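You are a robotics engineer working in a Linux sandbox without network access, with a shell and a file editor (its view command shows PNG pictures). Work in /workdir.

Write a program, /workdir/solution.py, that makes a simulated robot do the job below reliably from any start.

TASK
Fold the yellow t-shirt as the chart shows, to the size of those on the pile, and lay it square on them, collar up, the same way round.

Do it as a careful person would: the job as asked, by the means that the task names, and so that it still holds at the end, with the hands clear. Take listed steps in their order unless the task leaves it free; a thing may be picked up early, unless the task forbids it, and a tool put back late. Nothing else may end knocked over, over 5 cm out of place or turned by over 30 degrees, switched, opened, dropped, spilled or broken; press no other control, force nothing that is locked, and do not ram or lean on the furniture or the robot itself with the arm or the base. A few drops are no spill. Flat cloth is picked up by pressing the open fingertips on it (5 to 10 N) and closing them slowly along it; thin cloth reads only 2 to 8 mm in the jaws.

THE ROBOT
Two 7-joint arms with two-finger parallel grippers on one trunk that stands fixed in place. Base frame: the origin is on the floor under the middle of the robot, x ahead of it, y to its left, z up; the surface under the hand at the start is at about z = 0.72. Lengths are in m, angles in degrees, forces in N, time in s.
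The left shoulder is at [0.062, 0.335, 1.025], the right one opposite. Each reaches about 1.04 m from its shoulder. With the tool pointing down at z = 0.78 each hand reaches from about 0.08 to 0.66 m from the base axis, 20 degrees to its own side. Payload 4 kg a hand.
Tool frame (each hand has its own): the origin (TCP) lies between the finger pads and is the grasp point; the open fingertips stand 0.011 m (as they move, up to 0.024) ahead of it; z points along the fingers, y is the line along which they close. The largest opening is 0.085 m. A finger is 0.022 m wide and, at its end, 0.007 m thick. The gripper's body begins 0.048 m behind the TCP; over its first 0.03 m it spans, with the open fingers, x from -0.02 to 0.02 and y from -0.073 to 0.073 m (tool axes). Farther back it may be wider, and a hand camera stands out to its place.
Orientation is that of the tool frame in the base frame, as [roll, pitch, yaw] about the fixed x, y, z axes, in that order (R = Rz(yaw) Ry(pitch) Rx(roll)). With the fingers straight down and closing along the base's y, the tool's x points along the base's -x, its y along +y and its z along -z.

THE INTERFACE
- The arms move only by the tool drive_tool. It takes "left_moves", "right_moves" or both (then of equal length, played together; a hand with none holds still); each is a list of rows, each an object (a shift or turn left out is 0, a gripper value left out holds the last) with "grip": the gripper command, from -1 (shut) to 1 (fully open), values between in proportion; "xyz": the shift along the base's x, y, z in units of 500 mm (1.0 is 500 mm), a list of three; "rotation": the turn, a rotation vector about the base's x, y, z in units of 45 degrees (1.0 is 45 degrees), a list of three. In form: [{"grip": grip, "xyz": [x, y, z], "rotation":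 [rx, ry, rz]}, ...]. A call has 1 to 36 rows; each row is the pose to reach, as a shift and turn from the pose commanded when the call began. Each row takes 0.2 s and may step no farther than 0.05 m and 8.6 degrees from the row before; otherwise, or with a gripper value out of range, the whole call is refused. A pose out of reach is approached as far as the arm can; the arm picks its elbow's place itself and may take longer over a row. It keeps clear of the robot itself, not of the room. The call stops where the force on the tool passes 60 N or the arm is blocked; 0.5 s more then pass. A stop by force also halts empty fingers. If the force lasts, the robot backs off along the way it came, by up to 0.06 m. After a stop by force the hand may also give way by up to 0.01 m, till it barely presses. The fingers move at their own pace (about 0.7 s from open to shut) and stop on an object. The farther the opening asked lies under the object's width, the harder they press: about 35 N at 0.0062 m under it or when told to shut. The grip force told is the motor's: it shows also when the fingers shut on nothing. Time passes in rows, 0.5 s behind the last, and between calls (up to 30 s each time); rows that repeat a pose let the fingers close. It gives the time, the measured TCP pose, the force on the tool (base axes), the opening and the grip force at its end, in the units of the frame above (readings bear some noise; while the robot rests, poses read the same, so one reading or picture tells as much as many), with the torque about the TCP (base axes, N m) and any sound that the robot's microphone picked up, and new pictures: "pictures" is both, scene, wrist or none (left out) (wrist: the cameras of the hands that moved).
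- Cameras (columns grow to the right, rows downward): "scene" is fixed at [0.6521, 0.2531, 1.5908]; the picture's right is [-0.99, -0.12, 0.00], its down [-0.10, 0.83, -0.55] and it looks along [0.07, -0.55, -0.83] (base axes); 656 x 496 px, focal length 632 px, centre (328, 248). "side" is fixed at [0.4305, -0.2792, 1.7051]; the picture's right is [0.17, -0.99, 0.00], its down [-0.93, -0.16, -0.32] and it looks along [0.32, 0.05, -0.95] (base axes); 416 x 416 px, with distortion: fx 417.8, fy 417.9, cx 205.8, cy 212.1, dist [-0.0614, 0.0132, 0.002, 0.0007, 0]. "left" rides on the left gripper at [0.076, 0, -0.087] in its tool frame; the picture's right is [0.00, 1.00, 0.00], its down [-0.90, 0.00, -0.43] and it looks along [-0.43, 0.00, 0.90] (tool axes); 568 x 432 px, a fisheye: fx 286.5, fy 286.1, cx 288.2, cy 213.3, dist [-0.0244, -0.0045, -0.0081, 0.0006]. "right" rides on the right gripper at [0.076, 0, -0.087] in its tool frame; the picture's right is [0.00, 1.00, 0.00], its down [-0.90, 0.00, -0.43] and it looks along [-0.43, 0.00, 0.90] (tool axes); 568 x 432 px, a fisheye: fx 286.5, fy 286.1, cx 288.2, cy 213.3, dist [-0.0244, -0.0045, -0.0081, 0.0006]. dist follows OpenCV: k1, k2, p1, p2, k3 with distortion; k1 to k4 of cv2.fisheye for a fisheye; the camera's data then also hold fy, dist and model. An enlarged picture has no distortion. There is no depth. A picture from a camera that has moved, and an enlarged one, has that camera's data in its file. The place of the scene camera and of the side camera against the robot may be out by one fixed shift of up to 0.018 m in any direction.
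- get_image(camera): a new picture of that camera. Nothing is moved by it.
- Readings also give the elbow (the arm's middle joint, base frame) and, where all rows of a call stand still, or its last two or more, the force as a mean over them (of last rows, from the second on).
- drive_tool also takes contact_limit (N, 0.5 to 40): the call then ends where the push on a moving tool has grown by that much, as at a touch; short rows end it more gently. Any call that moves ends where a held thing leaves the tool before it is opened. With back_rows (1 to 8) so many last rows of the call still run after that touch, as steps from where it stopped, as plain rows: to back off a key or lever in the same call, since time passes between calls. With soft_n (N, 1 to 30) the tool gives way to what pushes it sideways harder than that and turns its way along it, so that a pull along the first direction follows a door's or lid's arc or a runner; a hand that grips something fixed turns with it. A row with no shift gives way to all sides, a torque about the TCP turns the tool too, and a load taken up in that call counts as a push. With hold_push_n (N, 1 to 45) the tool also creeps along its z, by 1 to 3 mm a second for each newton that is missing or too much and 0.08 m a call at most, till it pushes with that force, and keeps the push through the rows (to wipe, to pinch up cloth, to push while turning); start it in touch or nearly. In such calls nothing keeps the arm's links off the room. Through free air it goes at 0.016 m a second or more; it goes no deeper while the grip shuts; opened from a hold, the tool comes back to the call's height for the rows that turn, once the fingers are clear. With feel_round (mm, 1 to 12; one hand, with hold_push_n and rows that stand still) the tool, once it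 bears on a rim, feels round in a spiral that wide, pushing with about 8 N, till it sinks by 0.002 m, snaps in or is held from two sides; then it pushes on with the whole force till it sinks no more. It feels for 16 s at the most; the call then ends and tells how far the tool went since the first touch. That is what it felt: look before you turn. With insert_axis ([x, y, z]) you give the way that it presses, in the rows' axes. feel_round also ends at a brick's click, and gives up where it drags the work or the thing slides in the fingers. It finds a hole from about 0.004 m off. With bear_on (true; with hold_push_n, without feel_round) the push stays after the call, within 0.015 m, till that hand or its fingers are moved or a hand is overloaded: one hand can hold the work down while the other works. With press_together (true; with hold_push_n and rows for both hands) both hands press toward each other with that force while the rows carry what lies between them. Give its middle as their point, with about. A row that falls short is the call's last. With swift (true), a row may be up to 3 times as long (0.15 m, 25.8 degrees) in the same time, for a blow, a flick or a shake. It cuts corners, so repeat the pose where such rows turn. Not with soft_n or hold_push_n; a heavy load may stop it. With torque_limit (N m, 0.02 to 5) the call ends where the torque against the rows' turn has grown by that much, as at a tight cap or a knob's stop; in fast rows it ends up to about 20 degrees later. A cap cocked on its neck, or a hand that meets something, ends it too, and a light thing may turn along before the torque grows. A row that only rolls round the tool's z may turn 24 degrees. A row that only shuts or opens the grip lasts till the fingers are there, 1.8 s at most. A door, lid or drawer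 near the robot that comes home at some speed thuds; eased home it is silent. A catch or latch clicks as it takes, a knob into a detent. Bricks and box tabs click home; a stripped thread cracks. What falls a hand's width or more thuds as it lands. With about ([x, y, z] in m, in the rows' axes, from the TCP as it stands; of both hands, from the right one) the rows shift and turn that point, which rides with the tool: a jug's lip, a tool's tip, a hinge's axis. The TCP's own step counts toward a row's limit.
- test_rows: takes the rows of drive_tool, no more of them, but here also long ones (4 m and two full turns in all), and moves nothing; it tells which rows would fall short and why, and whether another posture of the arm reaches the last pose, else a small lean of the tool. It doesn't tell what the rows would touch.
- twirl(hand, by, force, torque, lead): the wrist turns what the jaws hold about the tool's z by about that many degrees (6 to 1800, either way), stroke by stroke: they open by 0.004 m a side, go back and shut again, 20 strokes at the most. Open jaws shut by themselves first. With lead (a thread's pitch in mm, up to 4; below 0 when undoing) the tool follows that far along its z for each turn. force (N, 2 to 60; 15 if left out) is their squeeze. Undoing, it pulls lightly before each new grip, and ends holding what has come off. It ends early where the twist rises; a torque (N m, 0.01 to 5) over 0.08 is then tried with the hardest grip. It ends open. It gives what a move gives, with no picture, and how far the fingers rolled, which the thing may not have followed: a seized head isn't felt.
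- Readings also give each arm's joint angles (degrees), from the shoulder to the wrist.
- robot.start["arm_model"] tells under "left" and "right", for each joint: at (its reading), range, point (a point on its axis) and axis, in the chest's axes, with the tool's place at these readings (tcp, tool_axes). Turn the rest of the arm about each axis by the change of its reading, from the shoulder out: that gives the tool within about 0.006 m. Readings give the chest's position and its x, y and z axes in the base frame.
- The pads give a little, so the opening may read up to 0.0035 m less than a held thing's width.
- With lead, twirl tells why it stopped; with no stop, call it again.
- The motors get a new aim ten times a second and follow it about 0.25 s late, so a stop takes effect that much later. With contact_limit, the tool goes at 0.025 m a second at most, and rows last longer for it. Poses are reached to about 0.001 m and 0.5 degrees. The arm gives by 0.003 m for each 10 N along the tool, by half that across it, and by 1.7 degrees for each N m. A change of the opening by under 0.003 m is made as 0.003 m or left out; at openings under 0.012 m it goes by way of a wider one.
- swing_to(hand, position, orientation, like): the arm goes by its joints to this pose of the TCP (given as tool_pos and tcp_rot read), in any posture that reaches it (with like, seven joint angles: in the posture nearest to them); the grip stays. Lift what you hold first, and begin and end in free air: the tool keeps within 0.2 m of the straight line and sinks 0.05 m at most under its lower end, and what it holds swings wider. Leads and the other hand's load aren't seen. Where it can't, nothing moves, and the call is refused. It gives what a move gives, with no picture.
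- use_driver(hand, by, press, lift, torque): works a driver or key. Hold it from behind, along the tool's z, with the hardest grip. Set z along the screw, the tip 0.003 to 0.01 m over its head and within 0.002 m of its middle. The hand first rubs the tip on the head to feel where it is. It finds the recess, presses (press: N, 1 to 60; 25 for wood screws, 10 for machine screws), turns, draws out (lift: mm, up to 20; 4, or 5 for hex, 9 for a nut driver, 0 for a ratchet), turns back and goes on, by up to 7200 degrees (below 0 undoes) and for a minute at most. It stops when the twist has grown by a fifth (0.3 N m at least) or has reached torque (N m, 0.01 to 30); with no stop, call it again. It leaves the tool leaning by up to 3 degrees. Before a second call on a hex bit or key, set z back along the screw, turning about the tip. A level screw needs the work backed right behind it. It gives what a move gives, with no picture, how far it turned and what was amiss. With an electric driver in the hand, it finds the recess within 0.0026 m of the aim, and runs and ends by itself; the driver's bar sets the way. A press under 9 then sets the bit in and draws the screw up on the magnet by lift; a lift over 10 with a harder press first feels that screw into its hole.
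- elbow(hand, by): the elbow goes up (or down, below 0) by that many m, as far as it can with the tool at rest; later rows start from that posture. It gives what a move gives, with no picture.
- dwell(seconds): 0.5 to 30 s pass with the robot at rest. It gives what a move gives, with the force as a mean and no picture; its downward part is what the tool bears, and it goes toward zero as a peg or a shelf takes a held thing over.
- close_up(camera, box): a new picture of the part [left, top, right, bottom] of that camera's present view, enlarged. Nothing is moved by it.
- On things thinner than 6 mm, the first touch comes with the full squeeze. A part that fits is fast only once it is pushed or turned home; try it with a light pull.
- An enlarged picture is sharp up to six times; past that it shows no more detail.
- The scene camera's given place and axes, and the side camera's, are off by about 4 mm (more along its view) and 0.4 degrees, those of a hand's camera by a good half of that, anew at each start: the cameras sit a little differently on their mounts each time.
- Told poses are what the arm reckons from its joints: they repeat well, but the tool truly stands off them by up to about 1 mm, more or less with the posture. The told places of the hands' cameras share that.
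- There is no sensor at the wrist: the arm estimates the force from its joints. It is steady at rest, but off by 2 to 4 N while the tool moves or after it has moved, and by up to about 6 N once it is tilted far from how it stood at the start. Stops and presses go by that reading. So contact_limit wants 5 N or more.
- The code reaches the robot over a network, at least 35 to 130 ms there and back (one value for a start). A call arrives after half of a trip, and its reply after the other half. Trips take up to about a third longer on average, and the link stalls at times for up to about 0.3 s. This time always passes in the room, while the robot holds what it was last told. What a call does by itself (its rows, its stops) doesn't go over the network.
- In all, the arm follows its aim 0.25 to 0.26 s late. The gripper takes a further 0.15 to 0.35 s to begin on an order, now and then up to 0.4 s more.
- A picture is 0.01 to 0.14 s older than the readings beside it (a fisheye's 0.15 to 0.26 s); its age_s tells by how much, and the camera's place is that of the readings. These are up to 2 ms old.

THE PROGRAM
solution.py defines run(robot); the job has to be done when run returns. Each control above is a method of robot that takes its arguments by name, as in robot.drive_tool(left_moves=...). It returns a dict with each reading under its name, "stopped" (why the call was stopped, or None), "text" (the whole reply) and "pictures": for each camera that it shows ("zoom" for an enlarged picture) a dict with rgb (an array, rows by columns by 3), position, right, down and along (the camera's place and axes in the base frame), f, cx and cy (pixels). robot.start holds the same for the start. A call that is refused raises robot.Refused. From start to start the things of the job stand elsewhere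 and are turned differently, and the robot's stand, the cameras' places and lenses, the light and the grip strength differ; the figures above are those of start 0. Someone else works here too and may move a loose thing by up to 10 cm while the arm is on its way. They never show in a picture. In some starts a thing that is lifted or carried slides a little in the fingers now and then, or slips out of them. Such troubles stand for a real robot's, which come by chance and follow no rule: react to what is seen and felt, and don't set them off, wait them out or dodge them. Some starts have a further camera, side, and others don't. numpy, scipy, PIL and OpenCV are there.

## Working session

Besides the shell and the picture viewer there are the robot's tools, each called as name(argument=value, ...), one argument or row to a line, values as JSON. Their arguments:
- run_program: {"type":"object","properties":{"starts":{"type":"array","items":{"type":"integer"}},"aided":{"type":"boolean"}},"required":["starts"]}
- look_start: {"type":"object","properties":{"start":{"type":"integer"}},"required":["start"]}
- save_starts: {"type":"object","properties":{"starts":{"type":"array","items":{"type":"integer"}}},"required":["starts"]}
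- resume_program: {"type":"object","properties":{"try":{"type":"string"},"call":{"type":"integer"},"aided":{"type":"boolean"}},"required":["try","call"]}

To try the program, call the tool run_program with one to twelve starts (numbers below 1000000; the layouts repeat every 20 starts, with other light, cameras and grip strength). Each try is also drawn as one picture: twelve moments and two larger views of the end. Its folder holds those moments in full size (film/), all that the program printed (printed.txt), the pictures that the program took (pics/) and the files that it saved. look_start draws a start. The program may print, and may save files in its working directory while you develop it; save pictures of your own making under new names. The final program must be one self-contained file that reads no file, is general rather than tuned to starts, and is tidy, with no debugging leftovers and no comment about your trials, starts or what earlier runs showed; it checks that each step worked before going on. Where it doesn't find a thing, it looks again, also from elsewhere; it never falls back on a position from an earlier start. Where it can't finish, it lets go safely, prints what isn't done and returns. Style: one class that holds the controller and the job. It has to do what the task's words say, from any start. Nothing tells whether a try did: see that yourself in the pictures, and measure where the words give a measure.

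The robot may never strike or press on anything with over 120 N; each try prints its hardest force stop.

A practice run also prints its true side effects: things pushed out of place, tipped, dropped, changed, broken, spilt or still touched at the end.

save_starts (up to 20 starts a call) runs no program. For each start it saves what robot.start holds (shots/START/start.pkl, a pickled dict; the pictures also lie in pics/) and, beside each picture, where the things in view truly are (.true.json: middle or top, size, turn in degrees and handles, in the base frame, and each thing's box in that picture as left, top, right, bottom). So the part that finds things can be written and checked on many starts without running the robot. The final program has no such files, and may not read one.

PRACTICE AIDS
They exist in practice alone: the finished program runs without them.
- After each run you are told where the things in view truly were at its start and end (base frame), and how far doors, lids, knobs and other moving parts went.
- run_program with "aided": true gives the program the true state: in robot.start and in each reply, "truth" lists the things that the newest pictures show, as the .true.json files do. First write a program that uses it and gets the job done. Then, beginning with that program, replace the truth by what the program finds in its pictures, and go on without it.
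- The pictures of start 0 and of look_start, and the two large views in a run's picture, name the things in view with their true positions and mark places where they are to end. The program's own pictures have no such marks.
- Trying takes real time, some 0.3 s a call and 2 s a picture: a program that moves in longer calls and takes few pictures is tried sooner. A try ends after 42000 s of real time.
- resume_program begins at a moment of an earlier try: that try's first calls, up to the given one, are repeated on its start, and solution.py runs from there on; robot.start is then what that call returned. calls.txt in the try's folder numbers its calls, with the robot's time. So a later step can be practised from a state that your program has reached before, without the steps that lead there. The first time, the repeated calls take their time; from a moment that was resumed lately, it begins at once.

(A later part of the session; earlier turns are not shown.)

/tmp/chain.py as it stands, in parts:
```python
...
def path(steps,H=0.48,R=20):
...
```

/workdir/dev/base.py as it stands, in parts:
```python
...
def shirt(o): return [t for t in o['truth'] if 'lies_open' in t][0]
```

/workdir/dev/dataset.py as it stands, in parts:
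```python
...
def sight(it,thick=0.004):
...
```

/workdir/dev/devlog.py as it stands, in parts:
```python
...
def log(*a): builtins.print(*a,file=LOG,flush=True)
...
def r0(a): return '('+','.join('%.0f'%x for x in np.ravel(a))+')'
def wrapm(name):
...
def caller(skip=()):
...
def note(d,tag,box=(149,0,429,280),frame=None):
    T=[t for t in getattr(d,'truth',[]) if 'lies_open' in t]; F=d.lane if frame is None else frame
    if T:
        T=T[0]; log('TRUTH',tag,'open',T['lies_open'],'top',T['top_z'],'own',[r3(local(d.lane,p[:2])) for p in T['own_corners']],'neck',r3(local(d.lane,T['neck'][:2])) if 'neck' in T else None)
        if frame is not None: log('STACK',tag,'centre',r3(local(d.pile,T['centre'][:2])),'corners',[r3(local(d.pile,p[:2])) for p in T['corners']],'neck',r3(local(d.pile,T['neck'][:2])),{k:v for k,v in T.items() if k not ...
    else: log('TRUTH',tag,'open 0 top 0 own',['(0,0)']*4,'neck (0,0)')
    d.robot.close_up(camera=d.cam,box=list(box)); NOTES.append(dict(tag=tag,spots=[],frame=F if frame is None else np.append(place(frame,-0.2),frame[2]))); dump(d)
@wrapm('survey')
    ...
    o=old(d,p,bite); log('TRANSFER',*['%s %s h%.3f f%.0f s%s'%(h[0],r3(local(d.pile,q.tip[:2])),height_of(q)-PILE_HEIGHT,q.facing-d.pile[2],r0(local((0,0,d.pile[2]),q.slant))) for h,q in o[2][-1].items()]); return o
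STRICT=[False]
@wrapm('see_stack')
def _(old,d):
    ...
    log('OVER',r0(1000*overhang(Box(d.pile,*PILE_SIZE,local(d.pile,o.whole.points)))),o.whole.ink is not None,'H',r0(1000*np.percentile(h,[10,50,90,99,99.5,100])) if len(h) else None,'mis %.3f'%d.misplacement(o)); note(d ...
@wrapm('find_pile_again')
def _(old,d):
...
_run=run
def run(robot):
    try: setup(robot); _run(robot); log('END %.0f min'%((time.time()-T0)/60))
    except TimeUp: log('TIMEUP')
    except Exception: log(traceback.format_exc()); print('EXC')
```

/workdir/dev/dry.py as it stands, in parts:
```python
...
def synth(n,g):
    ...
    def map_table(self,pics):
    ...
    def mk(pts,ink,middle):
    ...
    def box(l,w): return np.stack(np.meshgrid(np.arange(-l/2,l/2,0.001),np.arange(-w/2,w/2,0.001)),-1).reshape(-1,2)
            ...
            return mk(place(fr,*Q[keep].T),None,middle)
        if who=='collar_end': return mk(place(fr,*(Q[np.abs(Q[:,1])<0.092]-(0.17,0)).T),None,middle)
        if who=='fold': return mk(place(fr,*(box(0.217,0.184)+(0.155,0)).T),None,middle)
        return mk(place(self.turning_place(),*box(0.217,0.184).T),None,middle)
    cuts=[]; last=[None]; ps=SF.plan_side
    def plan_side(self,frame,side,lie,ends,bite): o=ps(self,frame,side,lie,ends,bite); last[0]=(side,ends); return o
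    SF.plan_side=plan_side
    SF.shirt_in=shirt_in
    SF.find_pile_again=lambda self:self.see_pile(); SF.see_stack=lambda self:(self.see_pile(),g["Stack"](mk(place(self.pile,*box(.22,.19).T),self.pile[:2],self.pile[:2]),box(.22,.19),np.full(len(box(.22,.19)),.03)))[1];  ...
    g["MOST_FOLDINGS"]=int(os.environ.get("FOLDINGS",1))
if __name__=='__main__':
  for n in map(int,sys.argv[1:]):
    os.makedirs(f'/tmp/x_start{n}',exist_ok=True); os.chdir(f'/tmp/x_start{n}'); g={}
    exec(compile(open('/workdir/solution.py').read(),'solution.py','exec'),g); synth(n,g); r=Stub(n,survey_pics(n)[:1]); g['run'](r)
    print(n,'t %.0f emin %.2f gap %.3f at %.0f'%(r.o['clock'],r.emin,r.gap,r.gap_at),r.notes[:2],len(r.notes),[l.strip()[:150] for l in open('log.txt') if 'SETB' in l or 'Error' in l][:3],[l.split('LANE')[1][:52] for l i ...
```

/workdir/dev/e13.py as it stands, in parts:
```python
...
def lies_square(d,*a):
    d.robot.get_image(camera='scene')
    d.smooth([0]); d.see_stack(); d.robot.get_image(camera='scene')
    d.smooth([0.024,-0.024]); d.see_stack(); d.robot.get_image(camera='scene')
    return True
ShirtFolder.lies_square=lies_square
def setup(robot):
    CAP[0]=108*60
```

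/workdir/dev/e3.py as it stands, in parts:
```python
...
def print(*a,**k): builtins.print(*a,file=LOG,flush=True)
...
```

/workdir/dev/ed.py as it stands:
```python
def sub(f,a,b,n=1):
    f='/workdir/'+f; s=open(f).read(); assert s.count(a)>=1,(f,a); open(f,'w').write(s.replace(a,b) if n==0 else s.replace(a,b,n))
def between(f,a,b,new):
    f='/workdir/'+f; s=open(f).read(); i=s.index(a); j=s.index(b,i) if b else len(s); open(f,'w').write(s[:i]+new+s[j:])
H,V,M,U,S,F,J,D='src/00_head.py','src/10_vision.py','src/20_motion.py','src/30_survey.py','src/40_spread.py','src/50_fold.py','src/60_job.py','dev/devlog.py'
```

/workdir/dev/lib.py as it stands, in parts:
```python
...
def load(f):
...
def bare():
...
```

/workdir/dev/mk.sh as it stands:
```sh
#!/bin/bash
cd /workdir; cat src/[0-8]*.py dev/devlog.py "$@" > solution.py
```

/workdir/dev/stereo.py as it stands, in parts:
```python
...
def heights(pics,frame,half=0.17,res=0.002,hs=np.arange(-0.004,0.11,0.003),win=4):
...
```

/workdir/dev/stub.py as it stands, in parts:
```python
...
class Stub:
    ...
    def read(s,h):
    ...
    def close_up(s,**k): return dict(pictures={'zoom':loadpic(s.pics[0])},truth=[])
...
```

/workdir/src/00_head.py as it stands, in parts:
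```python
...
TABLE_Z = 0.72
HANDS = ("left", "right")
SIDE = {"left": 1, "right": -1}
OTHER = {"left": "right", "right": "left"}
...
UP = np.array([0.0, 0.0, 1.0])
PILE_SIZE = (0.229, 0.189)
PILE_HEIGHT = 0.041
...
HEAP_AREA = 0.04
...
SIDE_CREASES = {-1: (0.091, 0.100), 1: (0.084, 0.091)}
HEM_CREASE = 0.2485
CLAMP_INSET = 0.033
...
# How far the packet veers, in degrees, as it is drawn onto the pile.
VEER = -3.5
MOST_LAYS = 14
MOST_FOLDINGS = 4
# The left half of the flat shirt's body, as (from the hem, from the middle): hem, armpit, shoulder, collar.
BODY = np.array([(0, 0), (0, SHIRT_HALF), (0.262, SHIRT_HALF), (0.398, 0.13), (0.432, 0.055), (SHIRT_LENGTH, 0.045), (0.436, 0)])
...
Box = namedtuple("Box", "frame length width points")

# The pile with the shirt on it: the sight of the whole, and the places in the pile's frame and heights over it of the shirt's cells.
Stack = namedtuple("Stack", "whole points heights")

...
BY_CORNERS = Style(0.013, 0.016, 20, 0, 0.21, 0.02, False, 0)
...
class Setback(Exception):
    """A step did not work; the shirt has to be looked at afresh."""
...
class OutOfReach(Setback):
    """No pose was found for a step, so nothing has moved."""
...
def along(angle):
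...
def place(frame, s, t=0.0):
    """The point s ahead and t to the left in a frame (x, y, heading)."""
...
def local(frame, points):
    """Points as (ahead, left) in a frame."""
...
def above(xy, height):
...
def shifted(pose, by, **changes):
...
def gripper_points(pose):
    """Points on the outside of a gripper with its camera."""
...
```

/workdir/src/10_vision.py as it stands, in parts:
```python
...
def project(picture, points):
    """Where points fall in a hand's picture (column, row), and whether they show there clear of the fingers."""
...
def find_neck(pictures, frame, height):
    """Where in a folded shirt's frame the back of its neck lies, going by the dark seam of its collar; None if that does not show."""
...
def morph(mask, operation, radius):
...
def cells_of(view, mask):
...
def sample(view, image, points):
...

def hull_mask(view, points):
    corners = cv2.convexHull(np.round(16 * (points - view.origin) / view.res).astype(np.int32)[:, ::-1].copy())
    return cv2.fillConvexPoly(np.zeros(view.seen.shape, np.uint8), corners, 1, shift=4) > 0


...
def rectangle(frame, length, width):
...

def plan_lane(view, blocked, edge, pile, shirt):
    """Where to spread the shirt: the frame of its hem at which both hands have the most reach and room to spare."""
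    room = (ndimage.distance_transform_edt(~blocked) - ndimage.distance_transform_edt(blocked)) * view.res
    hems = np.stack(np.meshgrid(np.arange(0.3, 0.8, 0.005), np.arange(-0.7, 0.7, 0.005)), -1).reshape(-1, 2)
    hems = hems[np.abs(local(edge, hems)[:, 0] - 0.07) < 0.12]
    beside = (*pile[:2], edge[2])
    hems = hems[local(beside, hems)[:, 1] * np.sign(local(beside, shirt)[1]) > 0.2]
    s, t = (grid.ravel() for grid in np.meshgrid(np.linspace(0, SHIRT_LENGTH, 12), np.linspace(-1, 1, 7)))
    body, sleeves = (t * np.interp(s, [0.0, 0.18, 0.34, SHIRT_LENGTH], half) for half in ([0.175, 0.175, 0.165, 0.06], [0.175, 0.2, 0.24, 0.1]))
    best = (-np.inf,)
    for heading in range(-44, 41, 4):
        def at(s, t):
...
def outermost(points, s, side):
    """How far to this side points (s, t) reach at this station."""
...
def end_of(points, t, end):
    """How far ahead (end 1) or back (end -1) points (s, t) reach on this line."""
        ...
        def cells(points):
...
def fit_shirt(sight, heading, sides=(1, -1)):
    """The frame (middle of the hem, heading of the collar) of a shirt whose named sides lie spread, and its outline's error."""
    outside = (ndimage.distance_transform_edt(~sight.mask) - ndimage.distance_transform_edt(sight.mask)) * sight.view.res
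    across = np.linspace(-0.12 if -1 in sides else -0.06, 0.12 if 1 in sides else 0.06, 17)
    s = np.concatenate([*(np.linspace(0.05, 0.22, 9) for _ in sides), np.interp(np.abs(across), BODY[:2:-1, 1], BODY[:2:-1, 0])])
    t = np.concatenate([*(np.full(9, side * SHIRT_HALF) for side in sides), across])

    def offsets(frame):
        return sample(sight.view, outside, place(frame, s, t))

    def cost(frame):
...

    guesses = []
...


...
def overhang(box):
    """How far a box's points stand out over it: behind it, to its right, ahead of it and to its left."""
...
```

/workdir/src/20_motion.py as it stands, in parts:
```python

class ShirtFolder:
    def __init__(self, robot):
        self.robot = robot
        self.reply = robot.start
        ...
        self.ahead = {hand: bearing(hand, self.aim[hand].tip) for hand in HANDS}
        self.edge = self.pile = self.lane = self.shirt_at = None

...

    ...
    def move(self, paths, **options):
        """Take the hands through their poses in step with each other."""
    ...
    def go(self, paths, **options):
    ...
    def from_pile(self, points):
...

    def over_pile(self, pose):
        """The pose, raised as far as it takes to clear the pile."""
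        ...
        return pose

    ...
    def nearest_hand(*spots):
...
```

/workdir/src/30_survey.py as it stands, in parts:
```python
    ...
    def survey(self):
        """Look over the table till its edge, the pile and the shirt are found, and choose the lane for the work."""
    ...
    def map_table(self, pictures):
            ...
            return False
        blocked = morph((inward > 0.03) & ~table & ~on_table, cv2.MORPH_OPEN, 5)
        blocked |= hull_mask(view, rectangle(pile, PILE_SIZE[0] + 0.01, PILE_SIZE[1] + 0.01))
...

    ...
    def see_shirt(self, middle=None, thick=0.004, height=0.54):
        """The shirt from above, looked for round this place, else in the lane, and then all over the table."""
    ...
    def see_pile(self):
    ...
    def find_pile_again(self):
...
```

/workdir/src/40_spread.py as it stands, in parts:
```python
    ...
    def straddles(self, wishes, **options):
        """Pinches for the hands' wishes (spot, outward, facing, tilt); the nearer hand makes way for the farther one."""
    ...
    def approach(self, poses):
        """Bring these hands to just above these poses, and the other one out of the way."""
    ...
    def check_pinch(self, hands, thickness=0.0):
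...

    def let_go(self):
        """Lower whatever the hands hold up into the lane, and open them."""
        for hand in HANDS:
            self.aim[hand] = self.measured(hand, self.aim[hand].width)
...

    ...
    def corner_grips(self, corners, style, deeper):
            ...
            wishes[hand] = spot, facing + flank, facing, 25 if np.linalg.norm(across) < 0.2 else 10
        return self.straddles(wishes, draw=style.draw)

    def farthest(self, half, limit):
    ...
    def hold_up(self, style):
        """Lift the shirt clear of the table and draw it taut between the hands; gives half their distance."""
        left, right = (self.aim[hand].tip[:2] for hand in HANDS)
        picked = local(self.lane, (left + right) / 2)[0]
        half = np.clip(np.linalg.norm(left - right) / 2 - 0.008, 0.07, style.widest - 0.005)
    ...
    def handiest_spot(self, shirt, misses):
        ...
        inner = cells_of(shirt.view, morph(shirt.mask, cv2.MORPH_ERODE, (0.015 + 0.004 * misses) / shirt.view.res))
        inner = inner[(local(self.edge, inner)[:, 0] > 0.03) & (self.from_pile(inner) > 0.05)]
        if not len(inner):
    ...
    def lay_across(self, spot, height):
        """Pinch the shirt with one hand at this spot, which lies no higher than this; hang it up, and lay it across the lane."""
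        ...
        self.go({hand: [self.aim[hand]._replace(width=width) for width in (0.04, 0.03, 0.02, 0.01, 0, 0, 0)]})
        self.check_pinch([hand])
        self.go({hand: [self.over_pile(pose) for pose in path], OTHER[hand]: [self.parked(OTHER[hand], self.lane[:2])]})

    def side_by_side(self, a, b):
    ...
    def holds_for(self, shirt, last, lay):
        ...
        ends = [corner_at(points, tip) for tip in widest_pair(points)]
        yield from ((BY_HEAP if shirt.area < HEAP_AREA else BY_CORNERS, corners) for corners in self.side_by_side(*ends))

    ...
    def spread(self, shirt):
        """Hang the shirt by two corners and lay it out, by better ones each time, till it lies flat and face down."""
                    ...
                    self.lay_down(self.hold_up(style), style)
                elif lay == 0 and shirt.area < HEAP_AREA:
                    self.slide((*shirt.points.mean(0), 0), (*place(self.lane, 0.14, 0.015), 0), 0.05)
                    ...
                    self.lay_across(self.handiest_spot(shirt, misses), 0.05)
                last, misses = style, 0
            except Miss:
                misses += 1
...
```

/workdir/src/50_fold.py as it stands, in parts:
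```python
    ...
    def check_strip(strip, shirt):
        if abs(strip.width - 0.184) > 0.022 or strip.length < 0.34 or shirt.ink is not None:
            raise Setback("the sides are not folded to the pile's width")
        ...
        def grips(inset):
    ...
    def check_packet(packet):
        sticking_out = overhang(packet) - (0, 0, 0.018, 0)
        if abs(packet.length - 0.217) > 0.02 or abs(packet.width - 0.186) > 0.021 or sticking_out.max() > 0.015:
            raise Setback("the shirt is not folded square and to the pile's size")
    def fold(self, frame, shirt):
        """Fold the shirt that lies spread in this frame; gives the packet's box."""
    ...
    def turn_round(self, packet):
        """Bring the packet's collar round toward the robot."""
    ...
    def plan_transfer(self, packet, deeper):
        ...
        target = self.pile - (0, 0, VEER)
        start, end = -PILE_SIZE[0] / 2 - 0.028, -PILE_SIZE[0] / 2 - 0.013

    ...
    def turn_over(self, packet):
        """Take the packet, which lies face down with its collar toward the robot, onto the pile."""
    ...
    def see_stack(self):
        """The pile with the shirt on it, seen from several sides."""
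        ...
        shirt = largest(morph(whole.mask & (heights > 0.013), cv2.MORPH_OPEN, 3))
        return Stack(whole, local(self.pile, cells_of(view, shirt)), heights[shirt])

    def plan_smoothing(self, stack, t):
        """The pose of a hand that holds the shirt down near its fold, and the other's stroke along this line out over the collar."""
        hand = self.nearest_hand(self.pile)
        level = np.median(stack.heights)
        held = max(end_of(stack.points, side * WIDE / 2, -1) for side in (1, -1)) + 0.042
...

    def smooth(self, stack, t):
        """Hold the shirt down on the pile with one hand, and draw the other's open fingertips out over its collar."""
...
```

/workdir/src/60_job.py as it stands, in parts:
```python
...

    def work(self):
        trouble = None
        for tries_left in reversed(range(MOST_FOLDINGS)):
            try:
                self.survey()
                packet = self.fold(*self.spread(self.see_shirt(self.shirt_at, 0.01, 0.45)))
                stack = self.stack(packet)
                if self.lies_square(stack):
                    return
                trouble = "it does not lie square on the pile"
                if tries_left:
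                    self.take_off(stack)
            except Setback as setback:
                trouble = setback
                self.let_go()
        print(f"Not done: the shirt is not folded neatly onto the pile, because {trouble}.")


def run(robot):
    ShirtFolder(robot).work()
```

View /tmp/a.png

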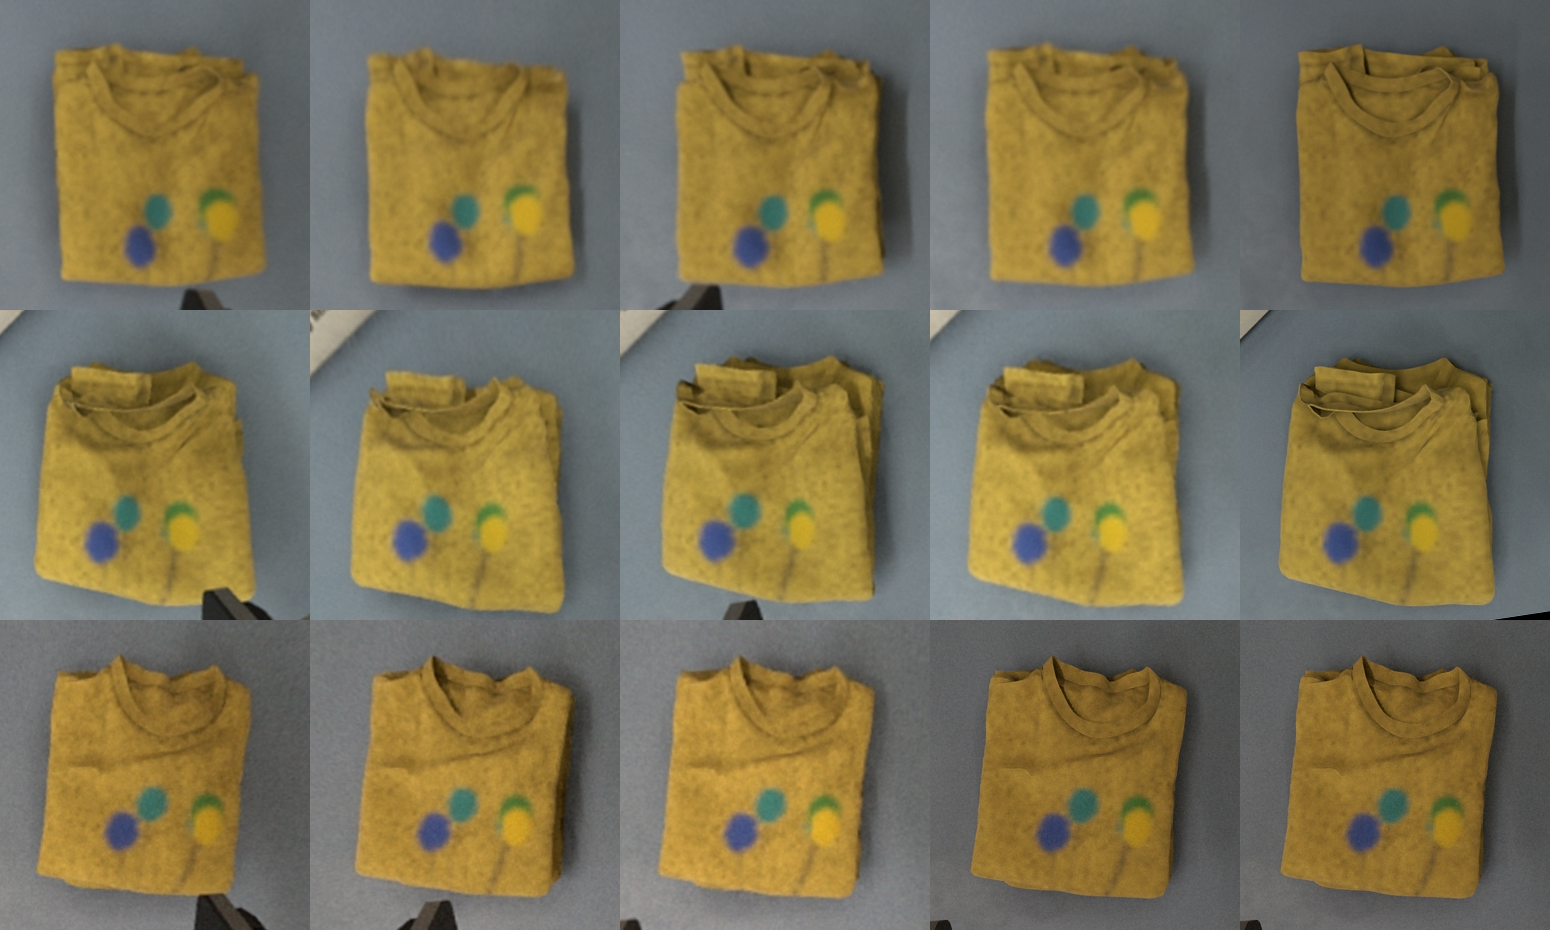

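```bash
cd /workdir; cat > /tmp/ed2.py <<'E'
from ed import *
sub(H,'HEM_CREASE = 0.2485','HEM_CREASE = 0.252')
sub(H,'VEER = -3.5','VEER = -3')
sub(H,'MOST_FOLDINGS = 4\n','MOST_FOLDINGS = 6\n# After so many seconds, a shirt that lies on the pile is not taken off again to be folded better.\nPATIENCE = 1100\n')
sub(H,'''# The pile with the shirt on it: the sight of the whole, and the places in the pile's frame and heights over it of the shirt's cells.
Stack = namedtuple("Stack", "whole points heights")''','''# The pile with the shirt on it: the sight of the whole; and in the pile's frame the places and heights of the shirt's
# cells, and the place of its neck, if that shows.
Stack = namedtuple("Stack", "whole points heights neck")''')
sub(F,'- 0.028, -PILE_SIZE[0] / 2 - 0.013','- 0.024, -PILE_SIZE[0] / 2 - 0.009')
between(F,'        return Stack(whole, local(','    def plan_smoothing','''        neck = find_neck(pictures, self.pile, PILE_HEIGHT + np.median(heights[shirt]) - 0.004) if shirt.any() else None
        return Stack(whole, local(self.pile, cells_of(view, shirt)), heights[shirt], neck)

''')
sub(F,'''    def plan_smoothing(self, stack, t):
        """The pose of a hand that holds the shirt down near its fold, and the other's stroke along this line out over the collar."""
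        hand = self.nearest_hand(self.pile)
''','''    def plan_smoothing(self, stack):
        """The pose of a hand that holds the shirt down near its fold, and the other's stroke, a finger on each side of the neck."""
        hand = self.nearest_hand(self.pile)
        t = np.mean(np.percentile(stack.points[:, 1], [3, 97])) if stack.neck is None else stack.neck[1]
''')
between(F,'    def smooth(self, stack, t):',None,'''    def smooth(self, stack):
        """Hold the shirt down on the pile with one hand, and draw the other's open fingertips out over its collar."""
        hand, hold, stroke = self.plan_smoothing(stack)
        holder = OTHER[hand]
        self.approach({hand: stroke[0], holder: shifted(hold, UP * 0.005)})
        self.go({holder: [shifted(hold, UP * 0.018)], hand: [shifted(stroke[0], UP * 0.01)]})
        self.move({holder: [shifted(hold, UP * -0.004)]}, contact_limit=6)
        self.go({holder: [shifted(self.aim[holder], UP * -0.01)], hand: stroke[:1]})
        if not self.move({hand: stroke[1:]}, contact_limit=6):
            self.move({hand: [shifted(self.aim[hand], np.append(-0.012 * along(self.pile[2]), 0.02))]})
        self.go({arm: [shifted(self.aim[arm], UP * 0.045, step=0.045)] for arm in HANDS})

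    def is_face_up(self, stack):
        return stack.whole.ink is not None and len(stack.points) > 5000

    def wants_smoothing(self, stack):
        """Whether the shirt is in its place, but bulges or has its collar end curled back."""
        if not self.is_face_up(stack) or (stack.neck is not None and abs(stack.neck[1]) > 0.028):
            return False
        behind, right, ahead, left = edges_of(stack)
        placed = np.abs([*behind, right[0], left[0]]).max() < 0.028
        return placed and (stack.neck is None or ahead.min() < -0.016 or np.percentile(stack.heights, 99.5) > 0.04)

    def lies_square(self, stack, leeway):
        """Whether the shirt lies flat, with its collar in the middle, and with the size and the edges of the pile."""
        if not self.is_face_up(stack) or stack.neck is None:
            return False
        edges = edges_of(stack)
        outer = edges.max(1)
        beyond = overhang(Box(self.pile, *PILE_SIZE, local(self.pile, stack.whole.points)))
        errors = [*outer, *(outer[:2] + outer[2:]), *0.7 * edges[[0, 1, 3]].ravel(), *0.85 * beyond, 0.9 * stack.neck[1], 0.5 * (stack.neck[0] - 0.1)]
        return np.abs(errors).max() < 0.019 + leeway and np.percentile(stack.heights, 99.5) < 0.044 + leeway

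    def clear_pile(self, stack):
        """Take the shirt off the pile again, by a shoulder, if it lies there."""
        hand = self.nearest_hand(self.pile)
        for inset in (0.024, 0.034, 0.044):
            stack = stack or self.see_stack()
            view = stack.whole.view
            if len(stack.points) < 1500:
                return
            inner = cells_of(view, morph(hull_mask(view, place(self.pile, *stack.points.T)), cv2.MORPH_ERODE, inset / view.res))
            spot = inner[np.argmax(local(self.pile, inner) @ (1, SIDE[hand]))] if len(inner) else place(self.pile, *stack.points.mean(0))
            try:
                return self.lay_across(spot, PILE_HEIGHT + np.percentile(stack.heights, 95))
            except Miss:
                stack = None
        raise Setback("the shirt could not be taken off the pile")

    def stack(self, packet, leeway):
        """Turn the packet over onto the pile, and smooth it there if need be; gives what is seen of it then."""
        packet = self.turn_round(packet)
        self.find_pile_again()
        self.turn_over(packet)
        stack = self.see_stack()
        for smoothed in range(2):
            if not self.wants_smoothing(stack) or (smoothed and self.lies_square(stack, leeway)):
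                break
            self.smooth(stack)
            stack = self.see_stack()
        return stack
''')
sub(F,'''    def is_face_up(self, stack):
        return stack.whole.ink is not None and len(stack.points) > 5000

''','')
sub(F,'self.is_face_up(stack)','is_face_up(stack)',0)
sub(V,'''

class ShirtFolder:''','''

def is_face_up(stack):
    return stack.whole.ink is not None and len(stack.points) > 5000


def edges_of(stack):
    """How far the shirt reaches out over the pile's edges, at two places each: behind, to the right, ahead and to the left."""
    behind, ahead = ([end * end_of(stack.points, t, end) - s for t in (-0.055, 0.055)] for end, s in ((-1, 0.114), (1, 0.104)))
    right, left = ([outermost(stack.points, s, side) - 0.094 for s in (-0.07, 0.05)] for side in (-1, 1))
    return np.array([behind, right, ahead, left])


class ShirtFolder:''')
between(J,'    def work(self):','\n\ndef run(','''    def work(self):
        trouble = stack = None
        for attempt in range(MOST_FOLDINGS):
            leeway = 0.0015 * attempt
            try:
                if self.pile is not None:
                    self.clear_pile(stack)
                self.survey()
                packet = self.fold(*self.spread(self.see_shirt(self.shirt_at, 0.01, 0.45)))
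                stack = self.stack(packet, leeway)
                if self.lies_square(stack, leeway):
                    return
                trouble = "it does not lie flat and square there"
                if self.reply["clock"] > PATIENCE:
                    break
            except Setback as setback:
                trouble, stack = setback, None
                self.let_go()
        print(f"Not done: the shirt is not folded neatly onto the pile, because {trouble}.")
''')
# first-heap rule
sub(V,'self.edge = self.pile = self.lane = self.shirt_at = None','self.edge = self.pile = self.lane = self.room = self.shirt_at = None\n        self.heaped = True')
sub(S,'BY_HEAP if shirt.area < HEAP_AREA else BY_CORNERS','BY_HEAP if self.heaped and shirt.area < HEAP_AREA else BY_CORNERS')
sub(S,'elif lay == 0 and shirt.area < HEAP_AREA:','elif lay == 0 and self.heaped and shirt.area < HEAP_AREA:')
sub(S,'''                last, misses = style, 0
''','''                last, misses = style, 0
''')
sub(S,'''        left, right = (self.aim[hand].tip[:2] for hand in HANDS)
        picked =''','''        self.heaped = False
        left, right = (self.aim[hand].tip[:2] for hand in HANDS)
        picked =''')
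sub(S,'''        self.check_pinch([hand])
''','''        self.check_pinch([hand])
        self.heaped = False
''')
# room
sub(V,'def plan_lane(view, blocked, edge, pile, shirt):','def plan_lane(view, room, edge, pile, shirt):')
sub(V,'''    room = (ndimage.distance_transform_edt(~blocked) - ndimage.distance_transform_edt(blocked)) * view.res
''','')
sub(V,'''    outside = (ndimage.distance_transform_edt(~sight.mask) - ndimage.distance_transform_edt(sight.mask)) * sight.view.res
''','''    outside = distances_from(sight.view, sight.mask)
''')
sub(V,'''def hull_mask(view, points):''','''def distances_from(view, mask):
    """How far each cell lies outside a mask; below 0 inside it."""
    return (ndimage.distance_transform_edt(~mask) - ndimage.distance_transform_edt(mask)) * view.res


def hull_mask(view, points):''')
between(U,'        blocked = morph((inward','        return True\n\n    def look_from','''        others = morph((inward > 0.03) & ~table & ~on_table, cv2.MORPH_OPEN, 5)
        blocked = others | hull_mask(view, rectangle(pile, PILE_SIZE[0] + 0.01, PILE_SIZE[1] + 0.01))
        self.pile, self.edge, self.shirt_at = pile, edge, shirt.points.mean(0)
        self.room = view, distances_from(view, others)
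        self.lane, self.margins = plan_lane(view, distances_from(view, blocked), edge, pile, self.shirt_at)
''')
E
PYTHONPATH=dev python3 /tmp/ed2.py; cat > /tmp/room.py <<'E'
import sys; sys.path.insert(0,'/workdir/dev')
from lib import *
T=[]
for D in sorted(glob.glob('/workdir/runs/01[6-9]_start*')):
    P=sorted(f for f in glob.glob(D+'/pics/*.png') if '000_' not in f and 'zoom' not in f and 'scene' not in f)[:4]
    d=bare()
    if not d.map_table([load(f) for f in P]): print(D,'no'); continue
    notes=pickle.load(open(D+'/notes.pkl','rb'))[2]
    print(D[-12:],' '.join('%s:%s'%(notes[i+1]['tag'] if i+1<len(notes) else '?',','.join('%.0f'%(1000*sample(*d.room,[p])[0]) for p in n['spots'])) for i,n in enumerate(notes) if n['spots'] and min(sample(*d.room,n['spots']))<0.06),flush=True)
    if len(T)<12:
        im=np.uint8(np.clip(d.room[1]*2000+60,0,255)*(d.room[1]>0))[::-1,::-1]; T.append(im[100:340,40:440])
cv2.imwrite('/tmp/a.png',np.vstack([np.hstack(T[i:i+4]) for i in range(0,12,4)]))
E
python3 /tmp/room.py
```

```text
Traceback (most recent call last):
  File "/tmp/ed2.py", line 89, in <module>
    sub(V,'''
    ~~~^^^^^^
  File "/workdir/dev/ed.py", line 2, in sub
    f='/workdir/'+f; s=open(f).read(); assert s.count(a)>=1,(f,a); open(f,'w').write(s.replace(a,b) if n==0 else s.replace(a,b,n))
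                                              ^^^^^^^^^^^^^
AssertionError: ('/workdir/src/10_vision.py', '\n\nclass ShirtFolder:')
Traceback (most recent call last):
  File "/tmp/room.py", line 9, in <module>
    print(D[-12:],' '.join('%s:%s'%(notes[i+1]['tag'] if i+1<len(notes) else '?',','.join('%.0f'%(1000*sample(*d.room,[p])[0]) for p in n['spots'])) for i,n in enumerate(notes) if n['spots'] and min(sample(*d.room,n['spots']))<0.06),flush=True)
                  ~~~~~~~~^^^^^^^^^^^^^^^^^^^^^^^^^^^^^^^^^^^^^^^^^^^^^^^^^^^^^^^^^^^^^^^^^^^^^^^^^^^^^^^^^^^^^^^^^^^^^^^^^^^^^^^^^^^^^^^^^^^^^^^^^^^^^^^^^^^^^^^^^^^^^^^^^^^^^^^^^^^^^^^^^^^^^^^^^^^^^^^^^^^^^^^^^^^^^^^^^^^^^^^^^^^^^^
  File "/tmp/room.py", line 9, in <genexpr>
    print(D[-12:],' '.join('%s:%s'%(notes[i+1]['tag'] if i+1<len(notes) else '?',','.join('%.0f'%(1000*sample(*d.room,[p])[0]) for p in n['spots'])) for i,n in enumerate(notes) if n['spots'] and min(sample(*d.room,n['spots']))<0.06),flush=True)
                                                                                                                                                                                                               ^^^^^^
AttributeError: 'ShirtFolder' object has no attribute 'room'
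```

```bash
cd /workdir; python3 - <<'E'
s=open('/tmp/ed2.py').read(); i=s.index("sub(V,'''\n\nclass ShirtFolder:'''")
s='from ed import *\n'+s[i:].replace("sub(V,'''\n\nclass ShirtFolder:'''","sub(M,'''\n\nclass ShirtFolder:'''").replace("sub(V,'self.edge = self.pile","sub(M,'self.edge = self.pile")
s+='''
sub(F,"""        for inset in (0.024, 0.034, 0.044):""","""        for inset in (0.024, 0.034, 0.044, 0.024):""")
sub(F,"""                return self.lay_across(spot, PILE_HEIGHT + np.percentile(stack.heights, 95))
            except Miss:
                stack = None
""","""                self.lay_across(spot, PILE_HEIGHT + np.percentile(stack.heights, 95))
            except Miss:
                pass
            stack = None
""")
'''
open('/tmp/ed3.py','w').write(s)
E
PYTHONPATH=dev python3 /tmp/ed3.py; python3 /tmp/room.py
```

```text
/016_start21 
/016_start22 
/016_start24 
/016_start25 
/016_start32 
/016_start34 
/016_start38 T:44,330 T:43,338 T:37,364 ?:33,309
/016_start63 
/017_start39 
/017_start41 
/017_start44 
/017_start48 heap:58,399
/017_start50 
/017_start53 
/017_start55 
/017_start60 
/018_start61 
/018_start64 
/018_start69 
/018_start73 
/018_start76 
/018_start77 N:326,56
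/018_start80 
/018_start83 
019_start167 
/019_start62 T:59,320
/019_start65 F:31,290
/019_start66 
/019_start71 let_go:-9,257 N:29,246
/019_start74 
/019_start78 side:35,357
/019_start89 
```

View /tmp/a.png

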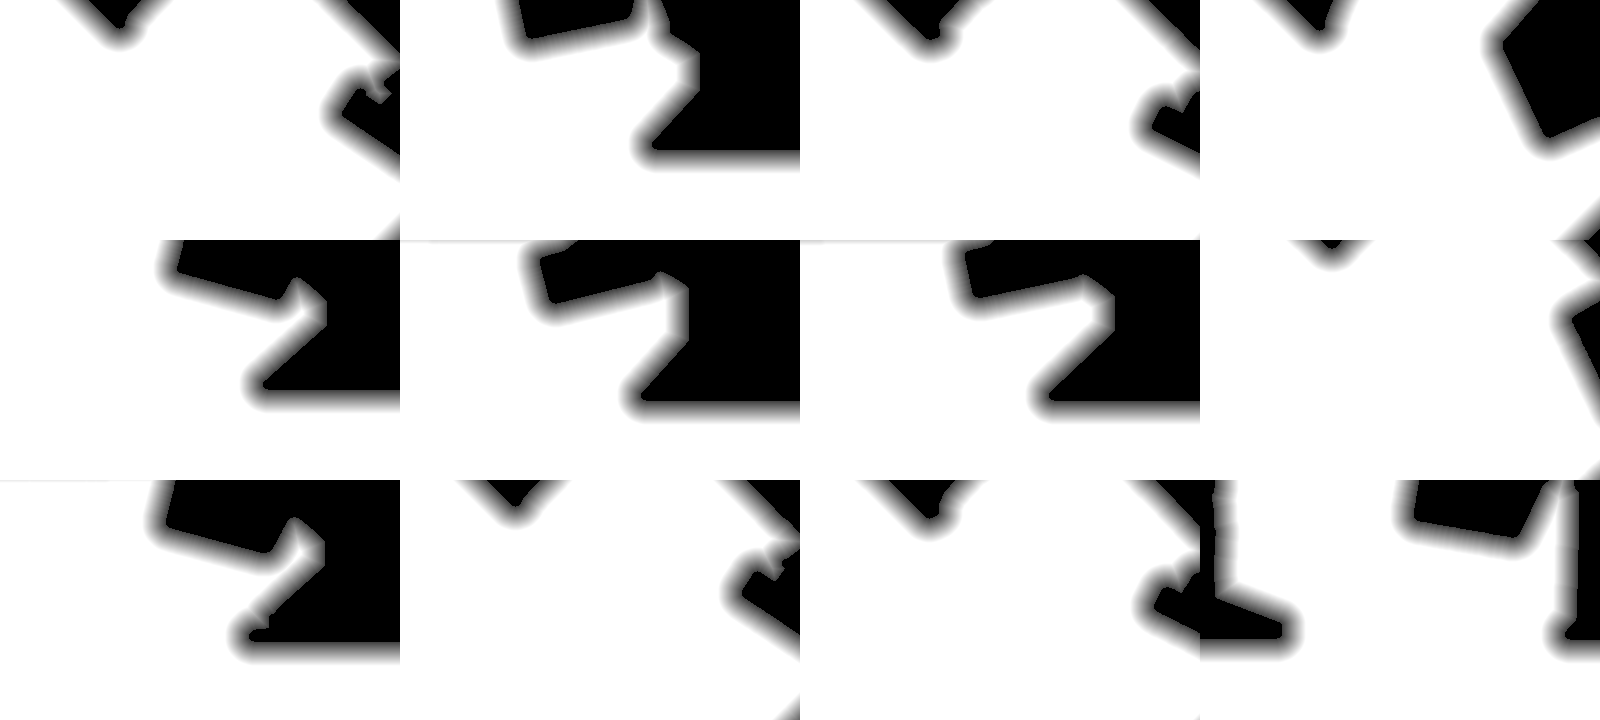

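```bash
cd /workdir; cat shots/5/pics/*scene*.true.json 2>/dev/null | head -c 1500; ls shots | head -3; cat > /tmp/ed4.py <<'E'
from ed import *
between(U,'        others = morph((inward','        return True\n\n    def look_from','''        taken = morph((inward > 0.03) & ~table & ~on_table, cv2.MORPH_OPEN, 5)
        blocked = taken | hull_mask(view, rectangle(pile, PILE_SIZE[0] + 0.01, PILE_SIZE[1] + 0.01))
        self.pile, self.edge, self.shirt_at = pile, edge, shirt.points.mean(0)
        self.room = view, distances_from(view, taken & np.any([v.seen for v in views], 0))
        self.lane, self.margins = plan_lane(view, distances_from(view, blocked), edge, pile, self.shirt_at)
''')
sub(M,'''    def over_pile(self, pose):''','''    def clear_of_things(self, pose):
        """Whether the fingers keep off what else lies on the table."""
        points = gripper_points(pose)
        return (sample(*self.room, points[:, :2]) > 0.02 - (points[:, 2] - TABLE_Z)).all()

    def over_pile(self, pose):''')
sub(M,'> 0.02 - (points[:, 2] - TABLE_Z)).all()','[points[:, 2] < TABLE_Z + 0.015] > 0.004).all()'.replace('[points','[points'))
sub(M,'sample(*self.room, points[:, :2]) [points','sample(*self.room, points[:, :2])[points')
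sub(S,'''        return self.straddles(wishes, draw=style.draw)
''','''        grips = self.straddles(wishes, draw=style.draw)
        if not all(self.clear_of_things(opened) for opened, _ in grips.values()):
            raise OutOfReach("a corner of the shirt lies too near to something else")
        return grips
''')
sub(S,'(self.from_pile(inner) > 0.05)]','(self.from_pile(inner) > 0.05) & (sample(*self.room, inner) > 0.04)]')
sub(S,'''    def let_go(self):
        """Lower whatever the hands hold up into the lane, and open them."""
''','''    def let_go(self):
        """Lower whatever the hands hold up into the lane, and open them."""
''')
# dev
between(D,"@wrapm('see_stack')","@wrapm('find_pile_again')",'''ZOOMS=[0]
@wrapm('look_from')
def _(old,d,hand,*a):
    p=old(d,hand,*a)
    if getattr(d,'detail',0):
        c,r,_=project(p,np.array([above(x,0.06) for x in rectangle(d.pile,0.30,0.26)])); m=np.array([c.max()+c.min(),r.max()+r.min()])/2; h=max(np.ptp(c),np.ptp(r))/2
        ZOOMS[0]+=1; log('DETAIL',ZOOMS[0]); d.robot.close_up(camera=hand,box=[int(x) for x in np.clip([*(m-h),*(m+h)],0,[567,431,567,431])])
    return p
@wrapm('see_stack')
def _(old,d):
    d.detail=caller()=='stack'; o=old(d); h=o.heights; det=d.detail; d.detail=0
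    log('OVER',r0(1000*overhang(Box(d.pile,*PILE_SIZE,local(d.pile,o.whole.points)))),o.whole.ink is not None,len(h),*(('H',r0(1000*np.percentile(h,[50,99.5,100])),'edges',r0(1000*edges_of(o)),'neck',None if o.neck is None else r0(1000*o.neck),'smooth',d.wants_smoothing(o),'square',[bool(d.lies_square(o,l)) for l in(0,.003,.006)]) if len(h) else ()),'%.0f min'%((time.time()-T0)/60)); note(d,'end' if det else 'cleared',(174,40,404,270),d.pile); return o
''')
sub(D,"    d.robot.close_up(camera=d.cam,box=list(box));","    ZOOMS[0]+=1; d.robot.close_up(camera=d.cam,box=list(box));")
sub(D,"STRICT=[False]","STRICT=[True]")
sub(F,"abs(strip.width - 0.184) > 0.022","abs(strip.width - 0.186) > 0.022")
sub(F,"abs(packet.length - 0.217) > 0.02 or abs(packet.width - 0.186) > 0.021","abs(packet.length - 0.224) > 0.022 or abs(packet.width - 0.187) > 0.022")
E
PYTHONPATH=dev python3 /tmp/ed4.py; grep -h "^PACKET\|^STRIP" runs/01[89]_start*/log.txt | cut -d' ' -f1,3-6 | paste - - - | head -40
```

```text
{"time_s": 0.0, "things": [{"name": "yellow t-shirt", "centre": [0.684, -0.244, 0.746], "corners": [[0.792, -0.205, 0.728], [0.645, -0.133, 0.725], [0.583, -0.241, 0.751], [0.671, -0.378, 0.727]], "top_z": 0.793, "own_corners": [[0.689, -0.262, 0.721], [0.715, -0.2, 0.721], [0.73, -0.161, 0.725], [0.665, -0.341, 0.721]], "lies_open": 0.24, "neck": [0.775, -0.174, 0.721], "box": [257, 306, 358, 440]}, {"name": "folded yellow t-shirt", "centre": [0.451, -0.47, 0.751], "size": [0.189, 0.229, 0.021], "yaw": -133.0, "tilt": 0, "foot_top_z": [0.741, 0.762], "box": [273, 185, 382, 258]}, {"name": "folded yellow t-shirt", "centre": [0.455, -0.482, 0.73], "size": [0.189, 0.229, 0.021], "yaw": -135.0, "tilt": 0, "foot_top_z": [0.718, 0.742], "box": [271, 202, 371, 263]}]}0
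1
10
STRIP (.420,.189) over (2,5,10,1)	PACKET (.223,.186) over (3,7,10,1)	PACKET (.223,.184) over (3,5,10,1)
STRIP (.419,.190) over (12,4,14,3)	PACKET (.220,.190) over (5,8,12,9)	PACKET (.222,.189) over (6,7,11,4)
STRIP (.424,.185) over (9,9,11,3)	PACKET (.223,.180) over (3,4,10,4)	PACKET (.224,.183) over (3,4,11,3)
STRIP (.416,.180) over (5,4,8,7)	PACKET (.223,.178) over (4,6,7,6)	PACKET (.226,.180) over (10,7,9,7)
STRIP (.415,.192) over (5,4,11,4)	PACKET (.220,.191) over (4,6,8,5)	PACKET (.221,.193) over (2,5,10,4)
STRIP (.420,.180) over (1,4,10,2)	PACKET (.225,.181) over (4,8,8,5)	PACKET (.227,.181) over (1,4,9,4)
STRIP (.409,.184) over (7,5,9,7)	PACKET (.210,.182) over (4,6,9,7)	PACKET (.212,.182) over (3,4,9,6)
STRIP (.422,.186) over (6,3,12,2)	PACKET (.209,.185) over (3,2,12,4)	PACKET (.214,.188) over (3,2,14,1)
STRIP (.411,.181) over (4,4,8,7)	PACKET (.218,.183) over (4,4,10,1)	PACKET (.217,.183) over (6,2,11,3)
STRIP (.423,.184) over (1,4,9,3)	PACKET (.232,.187) over (3,5,9,6)	PACKET (.234,.189) over (2,6,10,6)
STRIP (.414,.188) over (7,7,10,5)	PACKET (.220,.191) over (3,6,12,3)	PACKET (.225,.191) over (4,6,13,3)
STRIP (.420,.192) over (1,3,10,4)	PACKET (.230,.190) over (3,4,9,3)	PACKET (.233,.193) over (4,3,10,2)
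STRIP (.416,.198) over (7,3,11,11)	PACKET (.221,.196) over (6,2,12,8)	PACKET (.224,.198) over (8,2,11,6)
STRIP (.425,.207) over (8,5,13,3)	PACKET (.221,.206) over (4,2,13,4)	PACKET (.222,.210) over (2,5,15,1)
STRIP (.420,.191) over (3,1,9,2)	STRIP (.407,.188) over (5,3,12,6)	PACKET (.211,.186) over (4,6,13,8)
PACKET (.214,.188) over (4,3,8,4)		
```

```bash
cd /workdir; cat > dev/e15.py <<'E'

def setup(robot):
    CAP[0]=170*60
E
dev/mk.sh dev/e15.py; python3 - <<'E'
s=open('/workdir/dev/dry.py').read()
i=s.index("SF.see_stack=lambda"); j=s.index("\n",i)
s=s[:i]+'''SF.lies_square=SF.lies_square if os.environ.get('SQ') else lambda *a:True
    seen=[0]
    def see_stack(self):
        self.see_pile(); seen[0]+=1; B=box(.21,.19)[::4] if g['caller'](('see_stack',))=='stack' else box(.01,.01)
        return g["Stack"](mk(place(self.pile,*box(.22,.19).T),self.pile[:2],self.pile[:2]),B,np.full(len(B),.03),None if os.environ.get('SQ') else np.array([.1,0]))
    SF.see_stack=see_stack'''+s[j:]
s=s.replace("MOST_FOLDINGS","MOST_FOLDINGS")
open('/workdir/dev/dry.py','w').write(s)
E
(SQ=1 python3 dev/dry.py 8 10 12 15 > /tmp/d1 2>&1 &  SQ=1 FOLDINGS=2 python3 dev/dry.py 19 17 3 14 > /tmp/d2 2>&1; wait); cat /tmp/d1 /tmp/d2
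```

```text
Not done: the shirt is not folded neatly onto the pile, because it does not lie flat and square there.
8 t 179 emin -0.46 gap -0.004 at 84 [] 0 [] [' (.540,.095,4.000) (.085,.123,.138,.041,.060) SHIRT ']
Not done: the shirt is not folded neatly onto the pile, because it does not lie flat and square there.
10 t 176 emin -0.48 gap 0.011 at 85 [] 0 [] [' (.535,.165,4.000) (.064,.099,.122,.038,.059) SHIRT ']
Not done: the shirt is not folded neatly onto the pile, because it does not lie flat and square there.
12 t 175 emin -0.36 gap -0.005 at 84 [] 0 [] [' (.555,.200,.000) (.051,.083,.112,.025,.029) SHIRT (']
Not done: the shirt is not folded neatly onto the pile, because it does not lie flat and square there.
15 t 193 emin -0.40 gap 0.003 at 81 [] 0 [] [' (.495,.390,.000) (.011,.033,.027,.012,.015) SHIRT (']
Not done: the shirt is not folded neatly onto the pile, because the shirt would not lie flat.
19 t 514 emin -0.38 gap 0.001 at 84 [] 0 ['SETBACK the shirt would not lie flat'] [' (.515,.260,.000) (.061,.090,.129,.026,.051) SHIRT (']
Not done: the shirt is not folded neatly onto the pile, because the shirt would not lie flat.
17 t 573 emin -0.69 gap 0.025 at 191 [] 0 ['SETBACK the shirt would not lie flat'] [' (.640,-.265,16.000) (.026,.057,.035,.027,.059) SHIR']
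Not done: the shirt is not folded neatly onto the pile, because the shirt would not lie flat.
3 t 565 emin -0.78 gap 0.033 at 204 [] 0 ['SETBACK the shirt would not lie flat'] [' (.640,-.335,12.000) (-.013,.005,-.016,-.014,.057) S']
Not done: the shirt is not folded neatly onto the pile, because the shirt would not lie flat.
14 t 525 emin -0.39 gap -0.015 at 169 [] 0 ['SETBACK the shirt would not lie flat'] [' (.485,.400,.000) (.014,.034,.023,.003,.005) SHIRT (']
```

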